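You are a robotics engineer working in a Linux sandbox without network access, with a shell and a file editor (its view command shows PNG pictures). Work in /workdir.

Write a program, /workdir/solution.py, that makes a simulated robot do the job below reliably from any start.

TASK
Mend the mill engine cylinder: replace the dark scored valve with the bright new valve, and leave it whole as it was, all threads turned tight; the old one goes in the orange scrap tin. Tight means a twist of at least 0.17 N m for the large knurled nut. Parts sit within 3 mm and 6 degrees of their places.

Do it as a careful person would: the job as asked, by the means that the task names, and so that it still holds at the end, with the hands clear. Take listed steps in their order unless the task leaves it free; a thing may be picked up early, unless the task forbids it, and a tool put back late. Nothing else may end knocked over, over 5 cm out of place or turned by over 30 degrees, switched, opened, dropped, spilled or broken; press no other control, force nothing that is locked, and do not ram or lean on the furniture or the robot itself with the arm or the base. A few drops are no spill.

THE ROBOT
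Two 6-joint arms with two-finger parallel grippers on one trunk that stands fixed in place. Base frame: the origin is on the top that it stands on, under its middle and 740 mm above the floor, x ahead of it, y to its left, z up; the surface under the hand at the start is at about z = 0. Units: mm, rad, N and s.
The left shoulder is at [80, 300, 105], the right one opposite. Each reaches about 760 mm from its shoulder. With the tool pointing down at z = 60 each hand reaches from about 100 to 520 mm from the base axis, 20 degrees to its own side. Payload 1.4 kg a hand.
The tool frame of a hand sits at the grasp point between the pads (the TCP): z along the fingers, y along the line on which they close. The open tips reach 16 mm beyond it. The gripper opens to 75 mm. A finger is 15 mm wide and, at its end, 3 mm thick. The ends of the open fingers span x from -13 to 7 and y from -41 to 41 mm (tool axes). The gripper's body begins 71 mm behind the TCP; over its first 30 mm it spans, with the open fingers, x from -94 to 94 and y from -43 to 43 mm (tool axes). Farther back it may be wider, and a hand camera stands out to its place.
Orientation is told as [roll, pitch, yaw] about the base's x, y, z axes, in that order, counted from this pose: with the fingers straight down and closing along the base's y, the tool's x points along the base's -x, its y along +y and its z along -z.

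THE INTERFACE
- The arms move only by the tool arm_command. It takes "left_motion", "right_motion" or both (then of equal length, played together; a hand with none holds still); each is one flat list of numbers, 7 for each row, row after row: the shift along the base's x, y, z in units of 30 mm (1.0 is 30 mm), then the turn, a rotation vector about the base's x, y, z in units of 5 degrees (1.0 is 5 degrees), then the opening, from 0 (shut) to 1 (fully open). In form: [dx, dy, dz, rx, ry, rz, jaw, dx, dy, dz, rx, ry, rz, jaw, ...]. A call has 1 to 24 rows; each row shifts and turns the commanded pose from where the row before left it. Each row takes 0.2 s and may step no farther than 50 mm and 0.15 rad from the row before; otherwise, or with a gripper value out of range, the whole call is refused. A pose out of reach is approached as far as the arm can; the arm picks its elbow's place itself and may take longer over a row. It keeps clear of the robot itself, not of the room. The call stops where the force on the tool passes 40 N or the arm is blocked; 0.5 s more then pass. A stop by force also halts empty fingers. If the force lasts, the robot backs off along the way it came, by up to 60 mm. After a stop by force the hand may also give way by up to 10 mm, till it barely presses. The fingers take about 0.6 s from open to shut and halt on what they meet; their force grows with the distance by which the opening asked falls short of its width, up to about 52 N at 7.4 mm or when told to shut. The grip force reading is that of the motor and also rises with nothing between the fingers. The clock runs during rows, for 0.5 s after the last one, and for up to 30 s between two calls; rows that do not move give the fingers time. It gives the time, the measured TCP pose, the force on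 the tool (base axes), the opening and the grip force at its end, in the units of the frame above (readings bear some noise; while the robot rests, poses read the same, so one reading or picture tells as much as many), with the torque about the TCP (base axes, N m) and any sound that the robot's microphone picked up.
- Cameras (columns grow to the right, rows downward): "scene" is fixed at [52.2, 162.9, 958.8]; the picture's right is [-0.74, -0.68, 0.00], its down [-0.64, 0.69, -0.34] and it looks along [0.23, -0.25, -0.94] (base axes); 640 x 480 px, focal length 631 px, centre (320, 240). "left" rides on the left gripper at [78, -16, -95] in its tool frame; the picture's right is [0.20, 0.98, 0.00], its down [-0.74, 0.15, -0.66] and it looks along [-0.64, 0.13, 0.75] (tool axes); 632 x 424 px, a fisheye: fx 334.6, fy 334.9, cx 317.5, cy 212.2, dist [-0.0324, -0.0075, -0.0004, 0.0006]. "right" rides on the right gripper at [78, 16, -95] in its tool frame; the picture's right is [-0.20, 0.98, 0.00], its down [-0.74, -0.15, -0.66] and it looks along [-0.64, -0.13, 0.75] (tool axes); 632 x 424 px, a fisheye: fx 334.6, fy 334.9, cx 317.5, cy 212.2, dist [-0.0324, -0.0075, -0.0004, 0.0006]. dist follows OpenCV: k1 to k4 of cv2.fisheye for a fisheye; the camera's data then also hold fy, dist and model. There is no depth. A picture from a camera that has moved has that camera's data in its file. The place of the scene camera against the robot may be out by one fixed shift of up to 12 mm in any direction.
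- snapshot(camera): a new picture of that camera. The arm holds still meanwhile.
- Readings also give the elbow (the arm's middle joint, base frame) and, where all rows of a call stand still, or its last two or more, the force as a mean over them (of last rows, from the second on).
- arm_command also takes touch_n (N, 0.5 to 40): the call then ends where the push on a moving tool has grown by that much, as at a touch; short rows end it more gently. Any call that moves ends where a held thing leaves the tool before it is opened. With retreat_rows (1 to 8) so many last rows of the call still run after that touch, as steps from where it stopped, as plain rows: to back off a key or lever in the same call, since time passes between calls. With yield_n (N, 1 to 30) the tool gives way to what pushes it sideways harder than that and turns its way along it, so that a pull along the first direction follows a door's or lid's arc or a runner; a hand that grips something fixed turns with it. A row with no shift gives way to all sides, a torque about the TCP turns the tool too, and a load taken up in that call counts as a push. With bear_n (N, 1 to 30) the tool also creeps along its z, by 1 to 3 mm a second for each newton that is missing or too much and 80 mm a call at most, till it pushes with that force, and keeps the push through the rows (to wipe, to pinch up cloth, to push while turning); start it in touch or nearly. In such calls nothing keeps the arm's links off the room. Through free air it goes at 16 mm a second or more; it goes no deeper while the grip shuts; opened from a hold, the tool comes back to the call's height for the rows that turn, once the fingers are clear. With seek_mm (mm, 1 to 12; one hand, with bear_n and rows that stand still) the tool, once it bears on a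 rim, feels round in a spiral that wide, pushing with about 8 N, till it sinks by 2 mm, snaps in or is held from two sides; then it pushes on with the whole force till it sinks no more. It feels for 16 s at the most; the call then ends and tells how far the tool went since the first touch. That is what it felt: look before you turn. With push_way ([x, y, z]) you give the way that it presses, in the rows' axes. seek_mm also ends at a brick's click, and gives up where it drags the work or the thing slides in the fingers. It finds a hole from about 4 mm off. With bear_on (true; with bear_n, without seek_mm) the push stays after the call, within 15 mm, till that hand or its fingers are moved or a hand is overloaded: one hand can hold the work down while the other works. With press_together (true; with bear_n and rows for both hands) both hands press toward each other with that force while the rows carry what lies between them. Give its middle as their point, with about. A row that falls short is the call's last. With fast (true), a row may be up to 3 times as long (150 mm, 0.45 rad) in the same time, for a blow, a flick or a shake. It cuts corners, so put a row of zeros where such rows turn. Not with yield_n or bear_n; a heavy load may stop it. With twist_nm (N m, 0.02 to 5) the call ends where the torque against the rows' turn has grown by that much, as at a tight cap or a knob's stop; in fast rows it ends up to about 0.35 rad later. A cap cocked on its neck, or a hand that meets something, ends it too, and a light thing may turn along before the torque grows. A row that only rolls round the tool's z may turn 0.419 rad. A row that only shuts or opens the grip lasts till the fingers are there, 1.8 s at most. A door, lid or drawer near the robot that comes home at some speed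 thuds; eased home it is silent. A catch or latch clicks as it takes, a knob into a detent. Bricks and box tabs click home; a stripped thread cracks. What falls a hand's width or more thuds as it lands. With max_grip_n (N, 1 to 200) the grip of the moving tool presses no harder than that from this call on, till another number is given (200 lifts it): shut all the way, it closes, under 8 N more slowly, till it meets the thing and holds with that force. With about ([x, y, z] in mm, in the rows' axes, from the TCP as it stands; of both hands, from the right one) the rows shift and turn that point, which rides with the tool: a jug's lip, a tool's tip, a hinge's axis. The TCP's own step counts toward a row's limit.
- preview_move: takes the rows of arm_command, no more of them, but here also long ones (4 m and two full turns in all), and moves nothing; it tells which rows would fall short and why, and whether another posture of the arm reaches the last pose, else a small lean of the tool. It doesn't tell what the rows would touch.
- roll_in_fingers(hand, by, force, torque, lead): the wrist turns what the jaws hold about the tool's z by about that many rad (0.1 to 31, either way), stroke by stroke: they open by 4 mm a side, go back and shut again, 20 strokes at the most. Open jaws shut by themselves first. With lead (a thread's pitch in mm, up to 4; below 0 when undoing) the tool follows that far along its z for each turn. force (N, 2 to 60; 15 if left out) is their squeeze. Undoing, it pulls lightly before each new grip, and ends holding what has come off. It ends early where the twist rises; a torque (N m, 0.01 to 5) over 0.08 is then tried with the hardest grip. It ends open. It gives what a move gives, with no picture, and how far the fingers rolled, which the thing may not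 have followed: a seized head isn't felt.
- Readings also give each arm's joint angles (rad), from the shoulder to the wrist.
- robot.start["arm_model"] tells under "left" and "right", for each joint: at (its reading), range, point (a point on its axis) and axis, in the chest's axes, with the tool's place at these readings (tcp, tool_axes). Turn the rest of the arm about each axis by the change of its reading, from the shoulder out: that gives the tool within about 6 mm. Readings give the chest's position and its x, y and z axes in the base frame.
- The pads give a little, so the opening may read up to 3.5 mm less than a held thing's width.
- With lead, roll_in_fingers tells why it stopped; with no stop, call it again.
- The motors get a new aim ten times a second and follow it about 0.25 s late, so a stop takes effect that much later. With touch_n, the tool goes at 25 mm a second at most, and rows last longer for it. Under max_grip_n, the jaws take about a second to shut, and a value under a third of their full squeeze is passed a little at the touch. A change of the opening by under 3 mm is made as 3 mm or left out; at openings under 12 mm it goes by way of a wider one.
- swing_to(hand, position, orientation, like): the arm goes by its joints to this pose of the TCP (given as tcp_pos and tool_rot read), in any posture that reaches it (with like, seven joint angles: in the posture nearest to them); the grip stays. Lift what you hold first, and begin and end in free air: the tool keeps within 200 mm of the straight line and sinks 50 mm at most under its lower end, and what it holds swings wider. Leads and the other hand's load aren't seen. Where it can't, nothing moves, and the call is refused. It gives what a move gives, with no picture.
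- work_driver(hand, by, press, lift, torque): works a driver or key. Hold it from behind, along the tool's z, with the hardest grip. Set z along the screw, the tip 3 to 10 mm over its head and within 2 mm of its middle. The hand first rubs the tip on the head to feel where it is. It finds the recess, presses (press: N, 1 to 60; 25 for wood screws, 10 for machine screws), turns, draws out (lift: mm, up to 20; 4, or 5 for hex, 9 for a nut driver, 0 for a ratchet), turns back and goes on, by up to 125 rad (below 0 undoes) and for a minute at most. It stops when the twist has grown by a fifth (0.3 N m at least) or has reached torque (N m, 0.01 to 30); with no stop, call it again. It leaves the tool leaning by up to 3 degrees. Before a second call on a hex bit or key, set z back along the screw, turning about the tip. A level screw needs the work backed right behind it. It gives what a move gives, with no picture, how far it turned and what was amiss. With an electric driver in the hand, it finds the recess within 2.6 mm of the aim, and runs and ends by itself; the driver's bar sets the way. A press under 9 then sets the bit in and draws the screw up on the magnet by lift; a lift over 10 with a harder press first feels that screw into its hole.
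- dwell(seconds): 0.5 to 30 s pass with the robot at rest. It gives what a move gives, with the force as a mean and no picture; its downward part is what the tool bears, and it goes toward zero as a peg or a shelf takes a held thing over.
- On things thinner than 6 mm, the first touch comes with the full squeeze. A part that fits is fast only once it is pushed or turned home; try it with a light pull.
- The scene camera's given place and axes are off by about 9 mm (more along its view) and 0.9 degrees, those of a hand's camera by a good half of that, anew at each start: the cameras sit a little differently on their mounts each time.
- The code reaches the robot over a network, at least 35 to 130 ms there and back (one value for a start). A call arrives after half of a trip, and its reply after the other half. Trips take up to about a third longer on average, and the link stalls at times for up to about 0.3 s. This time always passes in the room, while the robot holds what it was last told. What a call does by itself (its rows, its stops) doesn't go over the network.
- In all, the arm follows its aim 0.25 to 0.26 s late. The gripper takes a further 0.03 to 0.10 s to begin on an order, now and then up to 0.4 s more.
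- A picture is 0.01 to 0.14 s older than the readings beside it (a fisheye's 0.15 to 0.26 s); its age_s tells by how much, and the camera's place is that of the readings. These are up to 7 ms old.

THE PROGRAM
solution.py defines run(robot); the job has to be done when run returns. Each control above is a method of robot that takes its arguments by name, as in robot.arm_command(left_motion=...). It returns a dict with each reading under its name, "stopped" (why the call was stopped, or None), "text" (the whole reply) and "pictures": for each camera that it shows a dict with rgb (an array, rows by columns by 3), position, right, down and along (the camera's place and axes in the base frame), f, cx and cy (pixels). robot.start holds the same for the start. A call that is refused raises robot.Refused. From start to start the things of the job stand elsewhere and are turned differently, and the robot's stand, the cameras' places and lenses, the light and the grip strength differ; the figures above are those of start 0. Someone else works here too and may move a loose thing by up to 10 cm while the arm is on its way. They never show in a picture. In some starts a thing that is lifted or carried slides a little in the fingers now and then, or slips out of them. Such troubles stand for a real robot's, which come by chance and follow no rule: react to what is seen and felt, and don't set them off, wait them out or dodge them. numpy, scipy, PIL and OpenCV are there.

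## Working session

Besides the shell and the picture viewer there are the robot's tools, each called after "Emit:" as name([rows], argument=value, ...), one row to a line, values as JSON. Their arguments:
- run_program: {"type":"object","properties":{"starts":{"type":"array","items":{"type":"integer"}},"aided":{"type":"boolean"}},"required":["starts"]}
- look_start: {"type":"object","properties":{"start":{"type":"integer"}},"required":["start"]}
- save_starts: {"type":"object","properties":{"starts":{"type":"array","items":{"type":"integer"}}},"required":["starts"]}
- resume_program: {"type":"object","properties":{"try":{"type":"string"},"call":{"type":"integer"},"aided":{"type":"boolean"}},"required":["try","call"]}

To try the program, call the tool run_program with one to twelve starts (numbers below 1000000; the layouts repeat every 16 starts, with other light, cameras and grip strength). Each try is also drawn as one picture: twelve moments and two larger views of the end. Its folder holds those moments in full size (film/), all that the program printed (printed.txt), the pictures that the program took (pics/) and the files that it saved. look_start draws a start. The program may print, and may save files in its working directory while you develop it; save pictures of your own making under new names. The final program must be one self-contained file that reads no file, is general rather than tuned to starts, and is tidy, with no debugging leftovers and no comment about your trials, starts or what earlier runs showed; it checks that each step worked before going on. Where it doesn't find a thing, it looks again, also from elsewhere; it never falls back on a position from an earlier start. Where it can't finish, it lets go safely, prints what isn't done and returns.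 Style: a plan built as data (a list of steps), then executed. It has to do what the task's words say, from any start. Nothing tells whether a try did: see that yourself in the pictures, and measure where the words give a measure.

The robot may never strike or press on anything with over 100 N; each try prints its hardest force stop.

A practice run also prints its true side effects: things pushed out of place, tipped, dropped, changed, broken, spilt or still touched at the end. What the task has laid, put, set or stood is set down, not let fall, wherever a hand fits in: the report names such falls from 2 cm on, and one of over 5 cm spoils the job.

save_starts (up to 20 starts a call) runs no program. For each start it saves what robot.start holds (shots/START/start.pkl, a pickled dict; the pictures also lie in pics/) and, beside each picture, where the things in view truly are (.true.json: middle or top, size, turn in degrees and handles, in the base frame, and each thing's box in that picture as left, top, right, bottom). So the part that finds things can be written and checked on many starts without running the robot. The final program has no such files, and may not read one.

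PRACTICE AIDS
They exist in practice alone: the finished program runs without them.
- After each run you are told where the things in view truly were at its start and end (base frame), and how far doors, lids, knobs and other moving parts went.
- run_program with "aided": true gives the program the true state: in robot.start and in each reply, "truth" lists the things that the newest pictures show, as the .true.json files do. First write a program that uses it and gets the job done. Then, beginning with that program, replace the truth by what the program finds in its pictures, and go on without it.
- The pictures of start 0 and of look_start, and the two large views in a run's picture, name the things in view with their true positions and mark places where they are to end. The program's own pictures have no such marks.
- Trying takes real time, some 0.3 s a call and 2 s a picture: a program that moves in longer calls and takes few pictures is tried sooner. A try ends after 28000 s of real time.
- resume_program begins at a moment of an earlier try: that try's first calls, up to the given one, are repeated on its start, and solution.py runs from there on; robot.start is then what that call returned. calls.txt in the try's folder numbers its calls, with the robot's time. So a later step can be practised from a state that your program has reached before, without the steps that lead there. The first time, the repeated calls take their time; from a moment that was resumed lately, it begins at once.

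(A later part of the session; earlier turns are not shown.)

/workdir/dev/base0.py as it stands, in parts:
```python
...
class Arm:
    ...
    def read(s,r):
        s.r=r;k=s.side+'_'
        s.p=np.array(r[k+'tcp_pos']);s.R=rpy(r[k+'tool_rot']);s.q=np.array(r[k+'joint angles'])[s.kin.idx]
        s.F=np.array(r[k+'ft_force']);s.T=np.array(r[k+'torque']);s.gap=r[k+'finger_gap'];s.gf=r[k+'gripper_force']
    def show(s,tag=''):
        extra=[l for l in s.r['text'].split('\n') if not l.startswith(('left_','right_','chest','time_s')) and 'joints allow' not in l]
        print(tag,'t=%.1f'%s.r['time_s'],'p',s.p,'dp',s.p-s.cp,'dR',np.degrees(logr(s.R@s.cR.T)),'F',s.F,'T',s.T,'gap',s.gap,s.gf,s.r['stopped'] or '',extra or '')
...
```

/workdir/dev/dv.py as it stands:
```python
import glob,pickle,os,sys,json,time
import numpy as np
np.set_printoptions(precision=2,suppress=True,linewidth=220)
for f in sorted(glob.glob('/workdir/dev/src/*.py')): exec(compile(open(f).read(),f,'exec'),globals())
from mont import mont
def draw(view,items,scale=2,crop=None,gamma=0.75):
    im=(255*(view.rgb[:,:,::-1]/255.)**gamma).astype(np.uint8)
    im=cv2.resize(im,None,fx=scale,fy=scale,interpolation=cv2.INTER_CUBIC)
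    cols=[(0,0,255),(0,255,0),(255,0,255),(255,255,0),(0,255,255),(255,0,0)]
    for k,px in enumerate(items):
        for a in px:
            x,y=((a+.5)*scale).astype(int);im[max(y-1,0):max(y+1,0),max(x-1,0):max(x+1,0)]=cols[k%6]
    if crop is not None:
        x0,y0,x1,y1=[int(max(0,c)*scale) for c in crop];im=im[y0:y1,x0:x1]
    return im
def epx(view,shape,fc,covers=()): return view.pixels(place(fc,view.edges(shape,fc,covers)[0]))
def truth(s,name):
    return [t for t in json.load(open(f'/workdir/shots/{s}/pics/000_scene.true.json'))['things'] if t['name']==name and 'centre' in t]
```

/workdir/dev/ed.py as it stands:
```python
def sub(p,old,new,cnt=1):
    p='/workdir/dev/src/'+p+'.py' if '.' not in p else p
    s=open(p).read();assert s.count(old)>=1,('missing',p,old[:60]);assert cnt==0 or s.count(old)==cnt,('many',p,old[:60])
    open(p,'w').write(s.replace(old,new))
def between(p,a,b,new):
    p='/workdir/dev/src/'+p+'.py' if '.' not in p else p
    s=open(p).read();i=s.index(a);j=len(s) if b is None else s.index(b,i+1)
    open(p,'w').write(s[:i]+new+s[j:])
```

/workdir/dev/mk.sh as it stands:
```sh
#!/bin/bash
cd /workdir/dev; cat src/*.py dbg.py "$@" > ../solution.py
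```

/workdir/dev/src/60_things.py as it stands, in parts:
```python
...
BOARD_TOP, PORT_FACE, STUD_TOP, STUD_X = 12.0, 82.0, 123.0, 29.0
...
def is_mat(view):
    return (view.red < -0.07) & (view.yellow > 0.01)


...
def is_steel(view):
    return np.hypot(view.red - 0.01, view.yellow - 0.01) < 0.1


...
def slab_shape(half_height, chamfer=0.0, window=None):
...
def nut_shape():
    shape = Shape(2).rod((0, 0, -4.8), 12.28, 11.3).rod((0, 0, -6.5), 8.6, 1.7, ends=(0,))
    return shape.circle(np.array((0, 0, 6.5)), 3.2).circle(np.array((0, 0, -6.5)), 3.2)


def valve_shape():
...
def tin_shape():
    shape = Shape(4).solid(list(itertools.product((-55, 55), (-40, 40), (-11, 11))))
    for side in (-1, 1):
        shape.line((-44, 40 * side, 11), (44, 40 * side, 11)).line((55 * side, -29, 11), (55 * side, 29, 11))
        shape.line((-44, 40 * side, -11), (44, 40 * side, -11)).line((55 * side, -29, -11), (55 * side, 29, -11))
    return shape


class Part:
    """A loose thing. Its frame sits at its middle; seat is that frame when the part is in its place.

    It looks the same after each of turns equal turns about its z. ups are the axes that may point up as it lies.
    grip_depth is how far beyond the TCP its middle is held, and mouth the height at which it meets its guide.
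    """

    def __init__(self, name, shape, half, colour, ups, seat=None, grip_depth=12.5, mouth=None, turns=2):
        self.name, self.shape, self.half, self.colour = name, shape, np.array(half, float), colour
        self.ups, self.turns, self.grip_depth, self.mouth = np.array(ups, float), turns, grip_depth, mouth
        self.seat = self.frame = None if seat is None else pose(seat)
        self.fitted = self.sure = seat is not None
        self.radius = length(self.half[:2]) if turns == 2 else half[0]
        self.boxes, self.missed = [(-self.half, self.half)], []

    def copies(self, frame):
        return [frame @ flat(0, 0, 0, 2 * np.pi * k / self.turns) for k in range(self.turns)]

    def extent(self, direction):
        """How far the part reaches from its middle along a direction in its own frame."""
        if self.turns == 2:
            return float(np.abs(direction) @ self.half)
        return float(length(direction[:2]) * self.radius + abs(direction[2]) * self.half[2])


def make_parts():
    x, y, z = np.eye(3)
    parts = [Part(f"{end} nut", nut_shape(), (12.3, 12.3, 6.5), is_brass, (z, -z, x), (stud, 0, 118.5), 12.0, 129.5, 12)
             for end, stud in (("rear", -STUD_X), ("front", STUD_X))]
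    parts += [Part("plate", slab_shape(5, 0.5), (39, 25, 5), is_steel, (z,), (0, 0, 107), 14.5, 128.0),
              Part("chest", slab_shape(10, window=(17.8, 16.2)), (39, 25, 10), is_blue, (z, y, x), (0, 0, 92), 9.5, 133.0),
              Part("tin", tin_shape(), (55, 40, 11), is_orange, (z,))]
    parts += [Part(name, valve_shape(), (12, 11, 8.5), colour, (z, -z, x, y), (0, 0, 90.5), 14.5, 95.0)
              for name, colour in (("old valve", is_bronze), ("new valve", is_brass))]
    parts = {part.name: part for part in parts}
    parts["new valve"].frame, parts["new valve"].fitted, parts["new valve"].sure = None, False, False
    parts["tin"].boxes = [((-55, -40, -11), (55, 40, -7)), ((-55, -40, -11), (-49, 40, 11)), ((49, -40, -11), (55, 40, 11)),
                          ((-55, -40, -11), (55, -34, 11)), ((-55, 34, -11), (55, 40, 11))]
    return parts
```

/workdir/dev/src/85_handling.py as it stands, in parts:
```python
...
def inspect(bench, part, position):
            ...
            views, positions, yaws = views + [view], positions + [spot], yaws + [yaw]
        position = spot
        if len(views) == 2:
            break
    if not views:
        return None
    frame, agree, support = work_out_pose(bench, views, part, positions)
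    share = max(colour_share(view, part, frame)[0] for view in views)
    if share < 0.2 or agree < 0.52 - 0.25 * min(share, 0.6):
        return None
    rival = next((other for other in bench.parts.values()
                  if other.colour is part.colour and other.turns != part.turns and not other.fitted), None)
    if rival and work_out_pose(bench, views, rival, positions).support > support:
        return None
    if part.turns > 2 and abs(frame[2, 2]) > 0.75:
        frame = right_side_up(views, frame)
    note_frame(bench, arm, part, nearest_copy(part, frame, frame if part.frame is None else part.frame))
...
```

```bash
cd /workdir/dev; cat src/65_pose.py src/70_bench.py; cat dbg.py; cat res.py; cat lg.sh
```

```text
# ---------------------------------------------------------------- how a loose part lies


def edge_maps(view, centre, size, blur):
    """For eight directions, how much each pixel of a patch looks like an edge that runs that way."""
    patch = view.sample(view.ink, np.stack(np.meshgrid(*[np.arange(-size, size + 1)] * 2), axis=-1) + centre)
    right, down = cv2.Sobel(patch, -1, 1, 0) / 4, cv2.Sobel(patch, -1, 0, 1) / 4
    maps = []
    for angle in np.arange(8) * np.pi / 8:
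        across, along = (np.sqrt(((right * np.cos(a) + down * np.sin(a)) ** 2).mean(axis=2))
                         for a in (angle, angle + np.pi / 2))
        strength = np.clip((across - 1.2 * along - 0.015) / 0.11, 0, 1).astype(np.float32)
        maps.append(cv2.GaussianBlur(cv2.dilate(strength, np.ones((3, 3))) if blur > 1 else strength, (0, 0), blur))
    return np.array(maps)


class Patch:
    """The part of a picture round a point, for trying out many poses of a shape."""

    def __init__(self, view, position, radius, slack, blur):
        self.view, self.back = view, inverse(view.frame)
        self.scale = view.focal[0] / length(place(self.back, position))
        self.centre, self.slack = view.project(position).round(), int(slack * self.scale)
        self.size = int(1.5 * radius * self.scale) + self.slack + 8
        self.maps = edge_maps(view, self.centre, self.size, blur)
        self.windows = np.lib.stride_tricks.sliding_window_view(self.maps, (2 * self.slack + 1,) * 2, axis=(1, 2))

    def support(self, shape, frame):
        """How many millimetres of the shape's edges are borne out, less those that aren't, and at what shift."""
        seen = self.back @ frame
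        points, tangents = self.view.edges(shape, seen)
        if len(points) < 4:
            return 0.0, np.zeros(3)
        pixels, normals = self.view.across(seen, points, tangents)
        weights = shape.spacing * np.linalg.norm(np.cross(unit(points - inverse(seen)[:3, 3]), tangents), axis=1)
        way = np.round(np.arctan2(normals[:, 1], normals[:, 0]) * 8 / np.pi).astype(int) % 8
        column, row = np.clip(np.round(pixels - self.centre) + self.size - self.slack, 0,
                              2 * (self.size - self.slack)).astype(int).T
        scores = np.tensordot(weights, self.windows[way, row, column], 1) - 0.3 * weights.sum()
        at = np.unravel_index(scores.argmax(), scores.shape)
        rays = self.view.rays([self.centre, self.centre + np.array(at[::-1]) - self.slack])
        return float(scores[at]), (rays[1] - rays[0]) * length(seen[:3, 3])


# ---------------------------------------------------------------- keeping track


def spot_cylinder(view):
    """The likeliest frame of the cylinder, by the colours of the board and the mat round it, and how well it fits."""
    cell = 6.0
    x, y = np.meshgrid(np.arange(-250, 900, cell), np.arange(-750, 750, cell), indexing="ij")

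    def from_above(image, z):
        points = np.stack([x, y, np.full_like(x, z)], axis=-1)
        pixels = view.project(points)
        ahead = (points - view.frame[:3, 3]) @ view.frame[:3, 2] > 0
        return view.sample(image.astype(np.float32), pixels) * (view.inside(pixels) & ahead)

    wood, mat = from_above(is_wood(view), BOARD_TOP), from_above(is_mat(view), BOARD_TOP)
    blue = from_above(is_blue(view) - 0.5 * (is_wood(view) | is_mat(view)), 70)
    around = np.stack(np.meshgrid(*[np.arange(-60, 61) * cell] * 2, [0], indexing="ij"), axis=-1)[:, :, 0]
    best = (-np.inf, None)
    for yaw in np.arange(0, 360, 3) * DEG:
        u, v = np.moveaxis(around @ turn((0, 0, yaw)), -1, 0)[:2]
        beyond = np.maximum(np.abs(u) - 270, np.abs(v - 55) - 125)
        base = (np.abs(u) < 78) & (np.abs(v) < 52)
        board, rim, body = (beyond < 0) & ~base, (beyond > 0) & (beyond < 40), (np.abs(u) < 45) & (np.abs(v) < 35)
        layers = ((wood, 1.0 * board - rim - 2.0 * base), (mat, 1.0 * rim - board - base), (blue, 8.0 * body))
        score = sum(cv2.filter2D(image, -1, weights.astype(np.float32), borderType=cv2.BORDER_CONSTANT)
                    for image, weights in layers) / board.sum()
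        at = np.unravel_index(score.argmax(), score.shape)
        if score[at] > best[0]:
            best = (float(score[at]), flat(x[at], y[at], 0, yaw))
    return best[1], best[0]


class Bench:
    """The arms and the things, as far as the pictures have shown them.

    A Kalman filter holds the steady error of each joint's reading and where the cylinder stands.
    """

    STEADY_ERROR = np.array([25, 20, 20, 40, 30, 40]) * 1e-3
    PASSING_ERROR = np.array([3, 2.5, 2.5, 2.5, 2.5, 2.5]) * 1e-3

    def __init__(self, robot):
        self.robot, self.parts = robot, make_parts()
        self.arms = [Arm(robot, "left"), Arm(robot, "right")]
        self.cylinder, self.clutter = cylinder_shape(), []
        self.state, self.doubt, self.main = np.zeros(15), None, None

    def assume_cylinder(self, frame):
        self.state = np.r_[np.zeros(12), frame[:2, 3], yaw_of(frame)]
        self.doubt = np.diag(np.r_[self.STEADY_ERROR, self.STEADY_ERROR, 18, 18, 2.5 * DEG] ** 2)
        for arm in self.arms:
            arm.oriented = False
        self.spread_state()

    def spread_state(self):
        for k, arm in enumerate(self.arms):
            arm.root = inverse(flat(self.state[12], self.state[13], 0, self.state[14]))
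            arm.offsets = self.state[6 * k:6 * k + 6].copy()

    def landmarks(self):
        shape = Shape().join(self.cylinder)
        for part in self.parts.values():
            if part.fitted:
                shape.join(part.shape, part.frame)
        return shape

    def loose(self, but=None):
        """The parts that have been seen lying about."""
        return [part for part in self.parts.values() if part.frame is not None and not part.fitted and part is not but
                and all(part is not arm.held for arm in self.arms)]

    def covers(self, view, part, skin):
        """What is known to stand in front of a part in a picture."""
        back, held = inverse(view.frame), [arm.held for arm in self.arms]
        others = [other for other in self.parts.values() if other.sure and other not in [part, self.parts["tin"], *held]]
        return [(self.cylinder, back, skin)] + [(other.shape, back @ other.frame, skin) for other in others]

    def overview(self):
        """A picture of the fixed camera, with its place set right by the board and the cylinder."""
        view = View(self.robot.snapshot(camera="scene")["pictures"]["scene"])
        told = self.arms[0].root @ view.frame
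        fit = fit_edges([(view, functools.partial(view.edges, self.landmarks()))],
                        lambda values: [inverse(nudged(told, values))], [10] * 3 + [0.8 * DEG] * 3)
        view.frame = nudged(told, fit.values) if fit.agree > 0.25 else told
        view.agree = fit.agree
        return view

    def look(self, arm, trust_grip=False):
        """Takes a picture, and learns from it how a held part sits and where the hand truly is."""
        view = arm.snap()
        if arm.held:
            if not trust_grip:
                self.see_held(arm, view)
            view.covers.append((arm.held.shape, inverse(arm.mount) @ arm.grip, 1.5))
        view.agree = self.see_landmarks(arm, view)
        return view

    def see_held(self, arm, view):
        """Finds how the held part sits. That it has slid is believed only if that fits clearly better.

        A picture tells little about how far away a small part is, so that is left as it was unless it has slid far.
        """
        ray = unit((arm.grip[:3, 3] - arm.mount[:3, 3]) * (1, 0, 1))
        ways, depth = np.array([np.cross((0, 1, 0), ray), (0, 1, 0), ray]), 2.5 if arm.held.radius > 30 else 0.1

        def grip_of(values):
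            return nudged(arm.grip, np.r_[values[:3] @ ways, values[3:]])

        sights = [(view, functools.partial(view.edges, arm.held.shape))]
        fits = [fit_edges(sights, lambda values: [inverse(arm.mount) @ grip_of(values)],
                          [shift, 0.3 * shift, deep, tilt * DEG / 4, tilt * DEG, tilt * DEG / 4])
                for shift, deep, tilt in ((1, 0.4 * depth, 0.2), (2.5, depth, 3), (6, 6, 10))]
        fit = fits[np.argmax(np.array([fit.agree for fit in fits]) - (0, 0.07, 0.2))]
        if fit.agree > 0.35:
            arm.grip = grip_of(fit.values)
        view.held_agree = fit.agree

    def see_landmarks(self, arm, view):
        """Corrects the hand's pose by the cylinder and the board. An arm's first picture gets a wide search."""
        own = slice(6 * self.arms.index(arm), 6 * self.arms.index(arm) + 6)
        sights, root = [(view, functools.partial(view.edges, self.landmarks()))], np.linalg.cholesky(self.doubt)

        def frames_of(values):
            state = self.state + root @ values[:15]
            tool = arm.forward(arm.joints + state[own] + values[15:])
            return [inverse(tool @ arm.mount) @ flat(state[12], state[13], 0, state[14])]

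        tries, good, least = (6, 0.45, 0.35) if arm.oriented else (80, 0.57, 0.52)
        chance, best = np.random.default_rng(0), None
        for k in range(tries):
            spread = np.r_[np.ones(15), self.PASSING_ERROR * (3 if k else 1)]
            start = spread * chance.normal(size=21) * (k > 1)
            fit = fit_edges(sights, frames_of, spread, start=best.values + 0.6 * start if k % 3 == 2 else start)
            if best is None or fit.agree > best.agree + 0.04:
                best, best_spread = fit, spread
            if best.agree > good:
                break
        if best.agree < least or best.count < 20:
            return 0.0
        doubt = np.linalg.inv(0.3 * best.information + np.diag(best_spread ** -2.0))[:15, :15]
        self.state, self.doubt = self.state + root @ best.values[:15], root @ doubt @ root.T
        self.spread_state()
        arm.offsets += best.values[15:]
        arm.oriented, view.frame = True, arm.tool @ arm.mount
        return best.agree


import pickle, time, traceback, builtins, base64, zlib
np.set_printoptions(precision=1,suppress=True,linewidth=220)
LOG=[];STATES=[];_out=open('log.txt','w');_t0=time.time();RB=[None];RESUME=None;TMAX=1500;STOP_AFTER=99;START_AT=None
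def say(*a): builtins.print(*a,file=_out,flush=True)
def print(*a): say('PRINT',tag(),*a);builtins.print(*a)
def tag(): return '#%d t=%.0f'%(RB[0].n,RB[0].t)
def dump(): pickle.dump(LOG,open('log.pkl','wb'));pickle.dump(STATES,open('states.pkl','wb'));pickle.dump(CALLS,open('calls.pkl','wb'))
class Stop(BaseException): pass
class Spy:
    def __init__(s,robot,n=0): s.r=robot;s.start=robot.start;s.Refused=robot.Refused;s.n=n;s.truth=robot.start.get('truth');s.t=s.t0=robot.start.get('time_s',0);s.W=None;s.known={}
    def __getattr__(s,name):
        def call(**kw):
            if s.t-s.t0>TMAX: raise Stop()
            r=getattr(s.r,name)(**kw);s.n+=1;s.t=r.get('time_s',s.t)
            s.truth=r.get('truth')
            if name=='snapshot':
                LOG.append(dict(n=s.n,side=kw['camera'],pic={k:v for k,v in r['pictures'][kw['camera']].items() if k!='rgb'},truth=s.truth))
            extra=[l[:150] for l in r['text'].split('\n') if not l.startswith(('left_','right_','chest','time_s','taken','head pan','stops so far')) and 'joints allow' not in l and l.strip()]
            if extra or r['stopped']: say('   !#%d'%s.n,r['stopped'],extra)
            return r
        return call
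SHORT={'bright new valve':'new','blue valve chest':'chest','bright chest plate':'plate','large knurled nut':'nut','orange scrap tin':'tin','blue mill cylinder':'cyl','dark scored valve':'old'}
def tr(*names):
    R=RB[0];T=[t for t in (R.truth or []) if 'centre' in t]
    for t in T:
        if t['name']=='blue mill cylinder' and R.W is None: R.W=inverse(flat(*t['centre'][:2],0,t['yaw']*DEG))
    if R.W is None: return ''
    out=[]
    for t in T:
        k=SHORT.get(t['name'],'old' if 'valve' in t['name'] and ('dark' in t['name'] or 'scored' in t['name']) else None)
        if k and (not names or any(k in n for n in names)): out.append('%s%s/%.0f/%s'%(k,place(R.W,t['centre']).round().astype(int).tolist(),wrapped(t.get('yaw',0)*DEG+yaw_of(R.W))/DEG,t.get('tilt')))
    return 'TRUE '+' '.join(out).replace(', ',',')
def fr(f): return 'None' if f is None else '%s/%.1f/%.1f'%(f[:3,3].round(1),yaw_of(f)/DEG,np.arccos(np.clip(f[2,2],-1,1))/DEG)
def hand(A):
    T=A.tool;return '%s p%s z%s yaw%.0f F%s Tz%.2f gap%.1f/%.0f'%(A.side[0],T[:3,3],T[:2,2]/DEG,np.arctan2(-T[0,1],T[1,1])/DEG,A.force.round(),A.torque[2],A.gap,A.grip_force)
_snap=Arm.snap
def snap(self):
    v=_snap(self)
    LOG[-1].update(tool=self.tool,mount=self.mount.copy(),gap=self.gap,joints=self.joints.copy(),offsets=self.offsets.copy(),root=self.root.copy())
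    return v
Arm.snap=snap
_look=Bench.look
def look(self,arm,**k):
    b=arm.tool;v=_look(self,arm,**k)
    LOG[-1].update(before=b,tool=arm.tool,root=arm.root.copy(),held=arm.held and arm.held.name,grip=arm.grip,parts={k:(p.frame,p.fitted) for k,p in self.parts.items()},after=arm.offsets.copy())
    say('      look',tag(),arm.side[0],'%.2f'%v.agree,'at',arm.tool[:3,3],'moved',step_between(b,arm.tool)[:3],*(['held %.2f'%getattr(v,'held_agree',-1),arm.grip[:3,3],arm.grip[:2,2]/DEG] if arm.held else []))
    return v
Bench.look=look
def trace(name,fmt,indent='    '):
    f=globals()[name]
    def g(*a,**k):
        try: r=f(*a,**k)
        except Trouble as e:
            say(indent+name,tag(),'RAISED',e);raise
        say(indent+name,tag(),*fmt(r,*a,**k));return r
    g.__name__=name;globals()[name]=g
trace('close_on',lambda r,A,p,*a:(hand(A),tr(p.name)))
trace('touch_down',lambda r,A,g,m:('%.1f'%r,hand(A),fr(A.tool@A.grip),tr(A.held.name)))
trace('rises_when_pulled',lambda r,A,z:(r,'%.1f'%(A.tool[2,3]-z),hand(A),tr('nut')))
trace('pull_tight',lambda r,B,A,n,h:(r,hand(A),tr('nut')))
trace('watch',lambda r,B,A,p,*a:(p.name,fr(r),tr(p.name)))
trace('inspect',lambda r,B,p,pos:(p.name,pos,r and r.side,fr(p.frame),tr(p.name)),'  ')
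trace('work_out_pose',lambda r,B,v,p,pos:(len(v),fr(r[0]),'%.2f'%r[1],'sup %.0f'%r[2]))
trace('grasp',lambda r,B,A,p,g:(p.name,hand(A),tr(p.name)),'  ')
trace('put_down',lambda r,B,A,*a:(hand(A),tr()),'  ')
trace('let_go',lambda r,A,*a:(hand(A),))
trace('line_up',lambda r,B,A,g,*a:('miss',step_between(A.tool,g())*np.r_[1,1,1,[1/DEG]*3]))
trace('insert',lambda r,B,p,h:(p.name,tr(p.name)),'  ')
trace('relay',lambda r,B,p,h:(r,p.name,tr(p.name)),'  ')
trace('shove',lambda r,B,p:(p.name,tr(p.name)),'  ')
trace('calibrate_mount',lambda r,s,m:('%.2f'%r[1],step_between(m,r[0])*np.r_[1,1,1,[1/DEG]*3]))
_follow=Arm.follow
def follow(self,path,**o):
    r=_follow(self,path,**o)
    if o.get('fast') and self.jaw==0: say('    stroke',tag(),r,hand(self),tr('nut'))
    elif len(path)==1 and self.jaw==0 and not self.held: say('      tw %.2f'%self.torque[2],'%.1f'%(self.heading(self.tool)/DEG))
    return r
Arm.follow=follow
CALLS=[]
_play=Arm.play
def play(self,path,**o):
    a,j,s=self.aim.copy(),self.joints.copy(),self.sag.copy();r=None
    try:
        r=_play(self,path,**o);return r
    finally: CALLS.append(dict(n=self.robot.n,side=self.side,aim0=a,j0=j,sag=s,path=np.array(path),aim=self.aim.copy(),j=self.joints.copy(),held=self.held and self.held.name,jaw=self.jaw,r=r,o=o,F=self.force,T=self.torque,by=[f.name for f in traceback.extract_stack(limit=8)]))
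Arm.play=play
trace('seating_error',lambda r,B,A,p:('%.2f'%r,fr(p.frame),tr(p.name)))
def save_state(B):
    return dict(n=B.robot.n,state=B.state.copy(),doubt=B.doubt,main=B.main and B.main.side,clutter=list(B.clutter),W=B.robot.W,
        parts={k:{a:v for a,v in vars(p).items() if a in('frame','fitted','sure')} for k,p in B.parts.items()},
        arms=[{a:(v and v.name if a=='held' else v) for a,v in vars(A).items() if a!='robot'} for A in B.arms])
def load_state(robot,S):
    B=object.__new__(Bench);B.robot=robot;B.parts=make_parts();B.cylinder=cylinder_shape();B.clutter=S['clutter'];B.state=S['state'];B.doubt=S['doubt'];B.arms=[]
    for k,d in S['parts'].items(): vars(B.parts[k]).update(d)
    for d in S['arms']:
        A=object.__new__(Arm);vars(A).update(d);A.robot=robot;A.held=B.parts.get(d['held']);vars(A).setdefault('barred',[]);vars(A).setdefault('balls',np.array([(x,y,-78,17) for x in (-78,-55,-32,-9) for y in (-45,-15,15,45)]+[(*(A.mount[:3,3]+(6,0,-6)),22),(40,0,-108,14),(-44,0,-120,40),(-44,0,-160,45)]));B.arms.append(A)
    B.main=next((A for A in B.arms if A.side==S['main']),None);robot.n=S['n'];robot.W=S['W']
    return B
_carry=carry_out
def carry_out(B,step,name,*a):
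    k=next(i for i,p in enumerate(PLAN) if p[0] is step and p[1]==name)
    STATES.append((k,pickle.dumps(save_state(B))))
    say('=== %d'%k,step.__name__,name,tag(),'real %.0f'%(time.time()-_t0))
    ok=_carry(B,step,name,*a)
    say('--- %d'%k,ok,tag(),'cyl',B.state[12:14],'%.1f'%(B.state[14]/DEG),'off',(B.state[:12]*1e3).round().astype(int),tr());dump()
    if k>=STOP_AFTER: raise Stop()
    return ok
_run=run
def run(robot):
    RB[0]=R=Spy(robot);tr()
    try:
        if RESUME is None: _run(R)
        else:
            global STOP_AFTER
            D=pickle.loads(zlib.decompress(base64.b64decode(RESUME)));k,STOP_AFTER,code,S=D[min(D,key=lambda t:abs(t-R.t))];B=load_state(R,pickle.loads(S));P=B.parts;exec(code)
            for step,name,_ in PLAN[k:]:
                if not carry_out(B,step,name): break
    except Stop: say('STOP')
    except Exception: say(traceback.format_exc());builtins.print(traceback.format_exc()[-300:])
    dump()
"""res.py RUN:STATESTEP[:STARTAT[:STOPAFTER[:python]]] ...: builds solution.py that resumes there; prints the call numbers."""
import sys,glob,pickle,zlib,base64,os,re
out={}
for spec in sys.argv[1:]:
    if spec.startswith('+'): continue
    run,step,start,stop,code=(spec.split(':',4)+['']*4)[:5]
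    d=sorted(glob.glob('/workdir/runs/'+run+'*'))[0]
    k,S=next(s for s in pickle.load(open(d+'/states.pkl','rb')) if s[0]==int(step))
    t=float(re.search(r'^=== %s .* t=(\d+)'%step,open(d+'/log.txt').read(),re.M)[1])
    out[t]=(int(start or k),int(stop or 99),code,S);print(os.path.basename(d),'call',pickle.loads(S)['n'],t)
open('/tmp/res_extra.py','w').write('RESUME=%r\n'%base64.b64encode(zlib.compress(pickle.dumps(out))).decode()+'\n'.join(a[1:] for a in sys.argv[1:] if a.startswith('+'))+'\n')
os.system('/workdir/dev/mk.sh /tmp/res_extra.py')
#!/bin/bash
# lg.sh RUN from to [all]
d=$(ls -d /workdir/runs/$1* | head -1)
sed -n "/^=== $2 /,/^--- ${3:-$2} /p" $d/log.txt | { [ -n "$4" ] && cat || grep -v "      look\|line_up"; } | sed 's/TRUE new.*chest.*plate.*/TRUE../' | awk '/      tw/{printf "%s ",$2; next} {print}' | cut -c1-200
```

```bash
cd /workdir/dev; cat ed.py; cp -r src old/src_023; cat > /tmp/p.py <<'EOF'
exec(open('ed.py').read())
sub('60_things',"    return np.hypot(view.red - 0.01, view.yellow - 0.01) < 0.1\n","    return (np.hypot(view.red - 0.025, view.yellow - 0.04) < 0.125) & ~is_mat(view)\n")
sub('60_things','''    grip_depth is how far beyond the TCP its middle is held, and mouth the height at which it meets its guide.
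    """

    def __init__(self, name, shape, half, colour, ups, seat=None, grip_depth=12.5, mouth=None, turns=2):
        self.name, self.shape, self.half, self.colour = name, shape, np.array(half, float), colour
        self.ups, self.turns, self.grip_depth, self.mouth = np.array(ups, float), turns, grip_depth, mouth
''','''    grip_depth is how far beyond the TCP its middle is held, and mouth the height at which it meets its guide.
    crisp is the share of its edges that pictures can be relied on to show.
    """

    def __init__(self, name, shape, half, colour, ups, seat=None, grip_depth=12.5, mouth=None, turns=2, crisp=0.52):
        self.name, self.shape, self.half, self.colour, self.crisp = name, shape, np.array(half, float), colour, crisp
        self.ups, self.turns, self.grip_depth, self.mouth = np.array(ups, float), turns, grip_depth, mouth
''')
between('60_things','    x, y, z = np.eye(3)\n','    parts = {part.name: part for part in parts}\n','''    x, y, z = np.eye(3)
    parts = [Part(f"{end} nut", nut_shape(), (12.3, 12.3, 6.5), is_brass, (z, -z, x), (stud, 0, 118.5), 12.0, 129.5,
                  turns=12, crisp=0.65) for end, stud in (("rear", -STUD_X), ("front", STUD_X))]
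    parts += [Part("plate", slab_shape(5, 0.5), (39, 25, 5), is_steel, (z,), (0, 0, 107), 14.5, 128.0),
              Part("chest", slab_shape(10, window=(17.8, 16.2)), (39, 25, 10), is_blue, (z, y, x), (0, 0, 92), 9.5,
                   133.0, crisp=0.72),
              Part("tin", tin_shape(), (55, 40, 11), is_orange, (z,))]
    parts += [Part(name, valve_shape(), (12, 11, 8.5), colour, (z, -z, x, y), (0, 0, 90.5), 14.5, 95.0)
              for name, colour in (("old valve", is_bronze), ("new valve", is_brass))]
''')
sub('85_handling','agree < 0.52 - 0.25 * min(share, 0.6)','agree < part.crisp - 0.25 * min(share, 0.6)')
EOF
python /tmp/p.py; sed -n '/^def make_parts/,$p' src/60_things.py; cat dry.py | head -60
```

```text
def sub(p,old,new,cnt=1):
    p='/workdir/dev/src/'+p+'.py' if '.' not in p else p
    s=open(p).read();assert s.count(old)>=1,('missing',p,old[:60]);assert cnt==0 or s.count(old)==cnt,('many',p,old[:60])
    open(p,'w').write(s.replace(old,new))
def between(p,a,b,new):
    p='/workdir/dev/src/'+p+'.py' if '.' not in p else p
    s=open(p).read();i=s.index(a);j=len(s) if b is None else s.index(b,i+1)
    open(p,'w').write(s[:i]+new+s[j:])
def make_parts():
    x, y, z = np.eye(3)
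    parts = [Part(f"{end} nut", nut_shape(), (12.3, 12.3, 6.5), is_brass, (z, -z, x), (stud, 0, 118.5), 12.0, 129.5,
                  turns=12, crisp=0.65) for end, stud in (("rear", -STUD_X), ("front", STUD_X))]
    parts += [Part("plate", slab_shape(5, 0.5), (39, 25, 5), is_steel, (z,), (0, 0, 107), 14.5, 128.0),
              Part("chest", slab_shape(10, window=(17.8, 16.2)), (39, 25, 10), is_blue, (z, y, x), (0, 0, 92), 9.5,
                   133.0, crisp=0.72),
              Part("tin", tin_shape(), (55, 40, 11), is_orange, (z,))]
    parts += [Part(name, valve_shape(), (12, 11, 8.5), colour, (z, -z, x, y), (0, 0, 90.5), 14.5, 95.0)
              for name, colour in (("old valve", is_bronze), ("new valve", is_brass))]
    parts = {part.name: part for part in parts}
    parts["new valve"].frame, parts["new valve"].fitted, parts["new valve"].sure = None, False, False
    parts["tin"].boxes = [((-55, -40, -11), (55, 40, -7)), ((-55, -40, -11), (-49, 40, 11)), ((49, -40, -11), (55, 40, 11)),
                          ((-55, -40, -11), (55, -34, 11)), ((-55, 34, -11), (55, 40, 11))]
    return parts
exec(open("/workdir/dev/dv.py").read())
import traceback
LAY=[int(a) for a in sys.argv[1:]] or range(16)
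class Refused(Exception): pass
def go(s,vpose=None,tpose=None,verbose=False):
    global watch,inspect,touch_down,rises_when_pulled,pull_tight,calibrate,put_down,grasp
    st=pickle.load(open(f'/workdir/shots/{s}/start.pkl','rb'))
    class R: start=st
    R.Refused=Refused
    allt=[t for f in glob.glob(f'/workdir/shots/{s}/pics/*.true.json') for t in json.load(open(f))['things'] if 'centre' in t]
    g=lambda n:next((t for t in allt if t['name']==n),None)
    c=g('blue valve chest')['centre'];W=flat(c[0],c[1],0,-np.pi/2);Wi=inverse(W)
    B=Bench(R);B.assume_cylinder(W);B.main=B.arms[0];T=[0];notes=[]
    t=g('bright new valve');V=Wi@flat(*t['centre'],t['yaw']*DEG)
    if s==5: V=V@pose(axes=turn((np.pi/2,0,0)))
    if s==7: V=V@pose(axes=turn((np.pi,0,0)))
    if s==9:
        up=unit(np.array([.39,-.35,.85]));V=pose(V[:3,3],turn((0,0,133*DEG))@turn(unit(np.cross(up,UP))*np.arccos(up[2])))
    t=g('orange scrap tin');truth={'new valve':V if vpose is None else vpose,'tin':Wi@flat(*t['centre'],t['yaw']*DEG) if tpose is None else tpose}
    for k,f in truth.items(): B.parts[k].frame=pose(f[:3,3])
    def play(self,path,**o):
        for j in path:
            over=np.maximum(self.limits[:,0]-j,j-self.limits[:,1]).max()
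            if over>0.02: notes.append('limit%.2f'%over)
            T[0]+=0.2
        T[0]+=0.7;self.aim=self.joints=np.clip(path[-1],*self.limits.T);self.gap=self.jaw*75
        if self.jaw==0: self.gap=self.w
        if o.get('twist_nm'): return B.cur.frame[2,3]>119
        return True
    Arm.play=play;Arm.FRICTION=np.zeros(6)
    class VV: agree=1
    Bench.look=lambda s,a,**k:(setattr(a,'oriented',True),VV)[1]
    def close(arm,part,width,force=200): arm.w=width;B.cur=part;arm.set_jaw(0)
    globals()['close_on']=close
    def watch(b,a,p,*k): p.sure=True;return p.seat if p.fitted else p.frame
    def inspect(b,p,pos):
        arm=onlooker(b,p,pos);notes.append('see %s %s'%(p.name[:3],arm.side[0]))
        engage(b,arm);Y=[]
        for _ in range(2):
            tool,yaw=next(viewpoints(b,arm,p,pos,Y),(None,None))
            if tool is None: notes.append('1view');break
            Y.append(yaw);travel(b,arm,tool)
        if p.name in truth: p.frame=truth.pop(p.name)
        p.sure=True;return arm
    def touch_down(a,g,m): a.slide(g);T[0]+=2;return 0
    rises_when_pulled=lambda *a:True
    pull_tight=lambda *a:True
    def se(b,a,p): travel(b,a,a.leaning(hand_pose(UP*150,a.heading(a.tool)+np.pi/2)));return 0
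    globals()['seating_error']=se
    def calibrate(b,a): a.calibrated=True;travel(b,a,a.root@hand_pose(a.pivots[0]*(1,1,0)+(170,0,100),0,25*DEG))
    def pd(b,a,sp,ax,h=None):
        p=a.held;_pd(b,a,sp,ax,h);notes.append('%s>%s%s%s'%(p.name[:3],a.side[0],sp()[:2].round().astype(int).tolist(),'' if ax[2,2]<-.999 else '/%.0f'%(np.arccos(-ax[2,2])/DEG)))
    def gr(b,a,p,g):
        z=(p.frame@inverse(g))[2,2]
        if z>-.999 or g[2,3]>p.grip_depth: notes.append('grasp %s/%.0f+%.0f'%(p.name[:3],np.arccos(-z)/DEG,g[2,3]-p.grip_depth))
        _gr(b,a,p,g)
    put_down=pd;grasp=gr;t0=time.time()
    try:
        engage(B,B.main)
        for step,n,_ in PLAN[2:]: step(B,B.parts.get(n))
```

```bash
cd /workdir/dev; ./mk.sh; (OMP_NUM_THREADS=1 timeout 550 python dry.py 0 1 2 3 4 5 6 7 > /tmp/d1.txt 2>&1 &) ; OMP_NUM_THREADS=1 timeout 550 python dry.py 8 9 10 11 12 13 14 15 > /tmp/d2.txt 2>&1; sleep 20; cut -c1-330 /tmp/d1.txt /tmp/d2.txt; python res.py 023_start109:9 023_start111:8
```

```text
0 OK 653s cpu 15 rea>l[-120, -30] fro>l[-120, 30] pla>l[-110, 120] che>l[10, 120] see tin l see new r old>l[200, 75]/26 new>r[150, -40] see new l see tin l see old r
1 OK 604s cpu 10 rea>l[-120, 30] fro>l[-20, 100] pla>l[-130, 120] che>l[-210, -10] see tin l old>l[200, 75]/5 see new l see tin l see old l
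2 OK 598s cpu 9 rea>l[-120, -40] fro>l[-120, 20] pla>l[-130, 110] che>l[-30, -130] see tin l old>l[200, 75]/20 see new l grasp che/5+0 see tin l see old l
3 OK 600s cpu 8 rea>l[-120, -40] fro>l[-120, 20] pla>l[-130, 110] che>l[-10, 120] see tin l old>l[200, 75]/20 see new l grasp new/5+0 see tin l see old l
4 OK 599s cpu 8 rea>l[-120, -40] fro>l[-120, 20] pla>l[-130, 110] che>l[-30, -130] see tin l old>l[164, 71]/17 see new l grasp che/5+0 see tin l see old l
5 OK 635s cpu 14 rea>l[-120, -40] fro>l[-120, 20] pla>l[-130, 110] che>l[-30, -130] see tin l old>l[200, 75]/20 see new l grasp new/30+0 new>l[-220, -20]/40 see new l grasp che/5+0 see tin l see old l
6 OK 598s cpu 9 rea>l[-120, -40] fro>l[-120, 20] pla>l[-130, 110] che>l[-30, -130] see tin l old>l[200, 75]/20 see new l grasp che/5+0 see tin l see old l
7 OK 674s cpu 20 rea>l[-120, -40] fro>l[-120, 20] pla>l[-130, 110] che>l[-30, -130] see tin l old>l[200, 75]/20 see new l grasp new/40+0 new>l[-220, -20]/40 see new l grasp new/35+0 new>l[-220, -20]/40 see new l grasp che/5+0 see tin l see old l
8 OK 599s cpu 9 rea>l[-120, -40] fro>l[-120, 20] pla>l[-130, 110] che>l[-30, -130] see tin l old>l[200, 75]/20 see new l grasp che/5+0 see tin l see old l
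9 OK 602s cpu 10 rea>l[-120, -40] fro>l[-120, 20] pla>l[-130, 110] che>l[-30, -130] see tin l old>l[153, 67]/9 see new l grasp new/32+0 grasp che/5+0 see tin l see old l
10 OK 598s cpu 10 rea>l[-120, -20] fro>l[-120, 40] pla>l[10, -130] che>l[-90, 120] see tin l old>l[200, 75]/10 see new l grasp new/10+0 see tin l see old l
11 OK 633s cpu 11 rea>l[-120, 10] fro>l[-120, 70] pla>l[-50, 120] che>l[60, 120] see tin l old>l[200, 75]/17 see new l grasp new/5+0 new>l[-220, 80]/5 see new l see tin l see old l
12 OK 598s cpu 9 rea>l[-120, -40] fro>l[-120, 20] pla>l[-130, 110] che>l[-30, -130] see tin l old>l[200, 75]/20 see new l grasp che/5+0 see tin l see old l
13 OK 600s cpu 9 rea>l[-120, -40] fro>l[-120, 20] pla>l[-130, 110] che>l[-30, -130] see tin l old>l[200, 75]/20 see new l grasp new/10+0 grasp che/5+0 see tin l see old l
14 OK 598s cpu 11 rea>l[-120, -20] fro>l[-120, 40] pla>l[10, -130] che>l[-90, 120] see tin l old>l[151, 66] see new l see tin l see old l
15 OK 597s cpu 10 rea>l[120, -40] fro>l[-120, 30] pla>l[-110, 120] che>l[10, 120] see tin l old>l[200, 75] see new l see tin l see old l
023_start109 call 366 493.0
023_start111 call 326 438.0
```

Emit:
resume_program(try="023_start109", call=366, aided=true)

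```text
start 109: the program ran to its end; ended at 1001 s after 419 calls; force stops 0; side effects: none; picture: runs/024_start109/film.png
truly, at the start (base frame, mm): bright new valve middle [293.0, -31.0, 21.0], turned 78.0 degrees; blue valve chest middle [290.0, 75.0, 92.0], turned -90.0 degrees; bright chest plate middle [290.0, 75.0, 107.0], turned -90.0 degrees; large knurled nut middle [290.0, 104.0, 118.0], turned -90.0 degrees; large knurled nut middle [290.0, 46.0, 118.0], turned -90.0 degrees; orange scrap tin top [365.0, -125.0, 16.0], turned -90.0 degrees; orange scrap tin middle [365.0, -125.0, 23.0], turned -90.0 degrees; valve repair board middle [345.0, 75.0, 6.0], turned -90.0 degrees; blue mill cylinder middle [290.0, 75.0, 68.0], turned -90.0 degrees; yellow duster middle [329.0, 556.0, 13.0], its own corners [[216.0, 480.0, 1.0], [433.0, 486.0, 1.0], [429.0, 641.0, 1.0], [228.0, 640.0, 1.0]], 40% lying open; valve leaflet middle [621.0, 96.0, 133.0], turned -91.0 degrees
truly, at the end (base frame, mm): blue valve chest middle [290.0, 75.0, 92.0], turned -90.0 degrees; bright chest plate middle [291.0, 75.0, 107.0], turned -90.0 degrees; large knurled nut middle [290.0, 104.0, 118.0], turned -109.0 degrees; large knurled nut middle [290.0, 46.0, 118.0], turned -94.0 degrees; dark scored valve middle [368.0, -130.0, 25.0], turned -55.0 degrees; orange scrap tin top [365.0, -125.0, 16.0], turned -90.0 degrees; blue mill cylinder middle [290.0, 75.0, 68.0], turned -90.0 degrees; orange scrap tin middle [365.0, -125.0, 23.0], turned -90.0 degrees; yellow duster middle [329.0, 556.0, 13.0], its own corners [[216.0, 480.0, 1.0], [433.0, 486.0, 1.0], [429.0, 641.0, 1.0], [228.0, 640.0, 1.0]], 40% lying open; valve repair board middle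 [345.0, 75.0, 6.0], turned -90.0 degrees
```

Emit:
resume_program(try="023_start111", call=326, aided=true)

```text
start 111: the program ran to its end; ended at 900 s after 417 calls; force stops 0; side effects: none; picture: runs/025_start111/film.png
truly, at the start (base frame, mm): bright new valve middle [129.0, 16.0, 9.0], turned -61.0 degrees; blue valve chest middle [240.0, 175.0, 92.0], turned -90.0 degrees; bright chest plate middle [240.0, 175.0, 107.0], turned -90.0 degrees; large knurled nut middle [240.0, 204.0, 118.0], turned -90.0 degrees; large knurled nut middle [240.0, 146.0, 118.0], turned -90.0 degrees; orange scrap tin top [315.0, -25.0, 16.0], turned -90.0 degrees; valve leaflet middle [554.0, 300.0, 133.0], turned -88.0 degrees; valve repair board middle [295.0, 175.0, 6.0], turned -90.0 degrees; blue mill cylinder middle [240.0, 175.0, 68.0], turned -90.0 degrees; orange scrap tin middle [315.0, -25.0, 23.0], turned -90.0 degrees; yellow duster middle [279.0, 656.0, 13.0], its own corners [[166.0, 580.0, 1.0], [383.0, 586.0, 1.0], [379.0, 741.0, 1.0], [178.0, 740.0, 1.0]], 40% lying open
truly, at the end (base frame, mm): blue valve chest middle [240.0, 175.0, 92.0], turned -91.0 degrees; bright chest plate middle [240.0, 175.0, 107.0], turned -90.0 degrees; large knurled nut middle [240.0, 204.0, 118.0], turned -74.0 degrees; large knurled nut middle [240.0, 146.0, 118.0], turned -111.0 degrees; dark scored valve middle [319.0, -29.0, 25.0], turned -50.0 degrees; orange scrap tin top [315.0, -25.0, 16.0], turned -90.0 degrees; blue mill cylinder middle [240.0, 175.0, 68.0], turned -90.0 degrees; valve repair board middle [295.0, 175.0, 6.0], turned -90.0 degrees; valve leaflet middle [554.0, 300.0, 133.0], turned -88.0 degrees
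```

```bash
cd /workdir/dev; ./lg.sh 025_start111 8 8 | cut -c1-170 | head -50; echo; ./lg.sh 024_start109 9 9 | cut -c1-170 | head -30; echo; ./lg.sh 023_start111 8 8 | cut -c1-150 | head -30; cat monkey.py
```

```text
=== 8 put_back chest #326 t=438 real 558
    watch #329 t=441 chest [  1.5 122.6  21.4]/57.6/0.5 TRUE chest[2,122,22]/58/0
    watch #331 t=443 chest [  1.3 122.5  21.7]/57.6/0.5 TRUE chest[2,122,22]/58/0
    watch #334 t=446 chest [  1.  122.4  21.7]/57.7/0.4 TRUE chest[2,122,22]/58/0
    close_on #336 t=448 l p[  1.8 123.   32.1] z[0.1 0.1] yaw58 F[-0.  0. -0.] Tz0.03 gap49.8/50 TRUE chest[2,123,22]/58/0
  grasp #338 t=450 chest l p[  2.6 125.3  66.6] z[-0.2 -0.6] yaw58 F[-0. -0. -5.] Tz-0.03 gap49.8/50 TRUE chest[3,125,57]/58/1
    touch_down #361 t=471 -2.6 l p[  1.5   0.1 134.2] z[-0.2 -0.2] yaw-0 F[ 1. -1. -2.] Tz0.00 gap49.8/50 [  0.7   0.2 124.4]/-0.3/0.3 TRUE chest[0,0,125]/-1/0
    touch_down #367 t=478 -1.0 l p[  2.3  -0.1 100.8] z[-0.   0.1] yaw-0 F[ 1. -3.  4.] Tz0.07 gap49.8/50 [ 1.5  0.1 91. ]/-0.0/0.4 TRUE chest[0,0,92]/0/0
    let_go #368 t=480 l p[  1.6  -1.2 101.4] z[-0.2 -0.2] yaw-0 F[-0. -1. -0.] Tz-0.03 gap66.9/0
  insert #368 t=480 chest TRUE chest[0,0,92]/0/0
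    seating_error #372 t=486 0.35 [ 0.7 -0.8 91.5]/-0.3/0.3 TRUE chest[0,0,92]/0/0
--- 8 True #372 t=486 cyl [252.5 170. ] -91.2 off [ 12  10 -17 -36  10  41   0   0   0   0   0   0] TRUE..

=== 9 put_back plate #366 t=493 real 668
  relay #366 t=493 False plate TRUE plate[-37,79,17]/-2/180
  shove #376 t=509 plate TRUE plate[-11,83,17]/0/180
    work_out_pose #381 t=519 2 [-11.   84.   17.1]/0.1/1.2 0.69 sup 97
  inspect #381 t=519 plate [ 1.4 89.1 17. ] left [-11.  84.  17.]/0.1/0.0 TRUE plate[-11,83,17]/0/180
  relay #381 t=519 False plate TRUE plate[-11,83,17]/0/180
  shove #390 t=534 plate TRUE plate[18,86,17]/1/180
    work_out_pose #396 t=548 2 [18.6 86.8 16.3]/0.7/0.1 0.68 sup 83
  inspect #396 t=548 plate [27.7 94.4 17. ] left [18.6 86.8 17. ]/0.7/0.0 TRUE plate[18,86,17]/1/180
  relay #396 t=548 False plate TRUE plate[18,86,17]/1/180
  shove #407 t=563 plate TRUE plate[-10,91,17]/3/180
    work_out_pose #412 t=574 2 [-9.6 90.6 17. ]/3.1/0.3 0.67 sup 86
  inspect #412 t=574 plate [-20.   97.2  17. ] left [-9.6 90.6 17. ]/3.1/0.0 TRUE plate[-10,91,17]/3/180
    watch #415 t=580 plate [-10.2  91.   16. ]/3.2/1.1 TRUE plate[-10,91,17]/3/180
    watch #417 t=582 plate [-9.1 91.  15.9]/2.7/0.9 TRUE plate[-10,91,17]/3/180
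    watch #419 t=584 plate [-9.3 91.  16.3]/2.9/0.5 TRUE plate[-10,91,17]/3/180
    close_on #423 t=588 l p[-10.   90.   31.5] z[-0.3 -0.2] yaw3 F[1. 1. 1.] Tz0.01 gap49.7/51 TRUE plate[-10,90,17]/3/180
  grasp #425 t=589 plate l p[-10.5  89.9  63.7] z[-1.1 -1.2] yaw3 F[-1.  1. -4.] Tz-0.01 gap49.7/52 TRUE plate[-11,89,51]/3/179
    touch_down #459 t=619 -3.0 l p[  0.4   0.3 132.7] z[-0.7 -0.2] yaw-0 F[-0. -1. -2.] Tz0.03 gap49.7/51 [  0.2   0.1 119. ]/0.1/0.1 TRUE plate[0,0,119]/0/179
    touch_down #463 t=623 -0.6 l p[ -0.2   0.5 120.1] z[-0.4  0. ] yaw-0 F[ 1. -1.  2.] Tz0.03 gap49.7/51 [ -0.4   0.4 106.4]/0.1/0.3 TRUE plate[0,0,107]/0/180
    let_go #464 t=624 l p[ -0.9  -0.  119.9] z[-0.5 -0. ] yaw-0 F[-1.  1. -1.] Tz-0.01 gap66.7/0
  insert #464 t=624 plate TRUE plate[0,0,107]/0/180
    seating_error #468 t=630 0.23 [ -0.5  -0.4 106.8]/-0.0/0.0 TRUE plate[0,0,107]/0/180
--- 9 True #468 t=630 cyl [282.   74.9] -90.3 off [  1   4   1  30  -4 -44   0   0   0   0   0   0] TRUE..

=== 8 put_back chest #326 t=438 real 663
    watch #329 t=442 chest [ -0.1 122.6  21.5]/57.8/0.4 TRUE chest[2,122,22]/58/0
    watch #331 t=443 chest [  0.9 122.5  21.7]/57.6/0.5 TRUE chest[2,122,22]/58/0
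    watch #334 t=446 chest [  1.1 122.5  21.6]/57.7/0.4 TRUE chest[2,122,22]/58/0
    close_on #336 t=448 l p[  1.4 122.   31.3] z[-0.1 -0.1] yaw57 F[-1. -1.  2.] Tz-0.03 gap49.8/51 TRUE chest[1,123,22]/58/0
  grasp #338 t=450 chest l p[  1.5 124.   65.2] z[-0.3 -0.9] yaw58 F[-0.  0. -6.] Tz-0.01 gap49.8/50 TRUE chest[2,124,57]/58/1
MONKEY #339 t=452 chest [ 12.5  66.7 133.7]/30.9/3.3
  insert #341 t=455 RAISED the chest slipped out of the fingers
PRINT #341 t=455 put_back: the chest slipped out of the fingers
    let_go #342 t=456 l p[  9.6  62.2 147.3] z[0.9 2.7] yaw31 F[-1.  0. -1.] Tz0.00 gap18.1/0
    work_out_pose #347 t=465 2 [ 0.4 74.2 29.5]/0.1/20.7 0.82 sup 183
  inspect #347 t=465 chest [ 9.9 63.4 22. ] left [ 0.4 74.2 29.5]/0.1/20.7 TRUE chest[0,74,30]/0/21
    watch #350 t=472 chest [ 0.5 73.9 29.4]/0.2/20.6 TRUE chest[0,74,30]/0/21
    watch #352 t=474 chest [ 0.8 74.  29.6]/0.1/20.6 TRUE chest[0,74,30]/0/21
    watch #354 t=476 chest [ 0.2 73.6 29.5]/0.5/20.9 TRUE chest[0,74,30]/0/21
    watch #366 t=485 RAISED the chest is not where it should be
  grasp #366 t=485 RAISED the chest is not where it should be
  insert #366 t=485 RAISED the chest is not where it should be
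PRINT #366 t=485 put_back: the chest is not where it should be
    let_go #367 t=486 l p[-0.9 77.3 42.6] z[  0.3 -20.8] yaw1 F[-1.  0.  2.] Tz-0.01 gap74.9/0
    work_out_pose #377 t=505 2 [-0.2 94.7 35.3]/-179.8/90.0 0.82 sup 166
  inspect #377 t=505 chest [ 0.2 73.6 22. ] left [-0.2 94.7 37. ]/0.2/90.0 TRUE chest[-1,94,37]/0/90
    watch #380 t=517 chest [ 0.1 94.  35.6]/0.2/90.4 TRUE chest[-1,94,37]/0/90
    watch #382 t=519 chest [ 0.  94.1 35.8]/0.3/90.3 TRUE chest[-1,94,37]/0/90
    watch #384 t=520 chest [ 0.3 94.2 35.8]/0.3/90.1 TRUE chest[-1,94,37]/0/90
    close_on #388 t=524 l p[-0.1 94.6 46.3] z[0. 0.] yaw0 F[-0.  0.  1.] Tz-0.01 gap19.2/50 TRUE chest[-1,94,37]/0/90
  grasp #390 t=526 chest l p[ 1.7 94.1 81. ] z[ 0. -1.] yaw0 F[ 0.  1. -5.] Tz0.01 gap19.2/50 TRUE chest[1,93,73]/0/91
    touch_down #397 t=542 -1.0 l p[-209.9   -9.6   45.1] z[0.1 0. ] yaw-155 F[0. 0. 5.] Tz0.03 gap19.2/50 [-209.7   -9.5   36. ]/-155.5/90.0 TRUE ches
    let_go #398 t=544 l p[-209.1   -9.5   45.3] z[ 0. -0.] yaw-156 F[0. 1. 1.] Tz0.01 gap33.2/0
  put_down #399 t=546 l p[-208.9   -8.    91.7] z[-0.3  0.4] yaw-156 F[ 0. -0. -1.] Tz-0.03 gap33.2/0 TRUE..

TMAX=2300
MK=dict(rng=None,left=5,last=-1)
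_follow2=Arm.follow
def follow(self,path,**o):
    by=[f.name for f in traceback.extract_stack(limit=5)]
    if MK['rng'] is None: MK['rng']=np.random.default_rng(int(np.abs(self.robot.start['pictures']['scene']['position']).sum()*1000))
    g=MK['rng']
    if self.held and MK['left'] and 'travel' in by and len(path)>3 and g.random()<0.33 and MK['last']!=len(STATES):
        zs=[(self.tool_at(j)@self.grip)[:3,3] for j in path];w=np.array([(1 if z[2]<150 else .1)*(2 if length(z[:2])<90 else 1) for z in zs])
        k=g.choice(len(path),p=w/w.sum());MK['left']-=1;MK['last']=len(STATES)
        _follow2(self,path[:k+1]);say('MONKEY',tag(),self.held.name,fr(self.tool@self.grip))
        self.set_jaw(self.gap+7);self.set_jaw(0)
    return _follow2(self,path,**o)
Arm.follow=follow
```

```bash
cd /workdir/dev; python res.py '023_start111:8:8:8:A=B.arms[0];A.take(robot.start,True);A.jaw=1.0;P["chest"].sure=False;P["chest"].frame=pose((0,74,30))'; sed -n 365,369p /workdir/runs/023_start111/calls.txt | cut -c1-150
```

```text
023_start111 call 326 438.0
365 485.3 s arm_command
366 485.4 s snapshot
367 486.3 s arm_command
368 488.1 s arm_command
369 493.7 s arm_command
```

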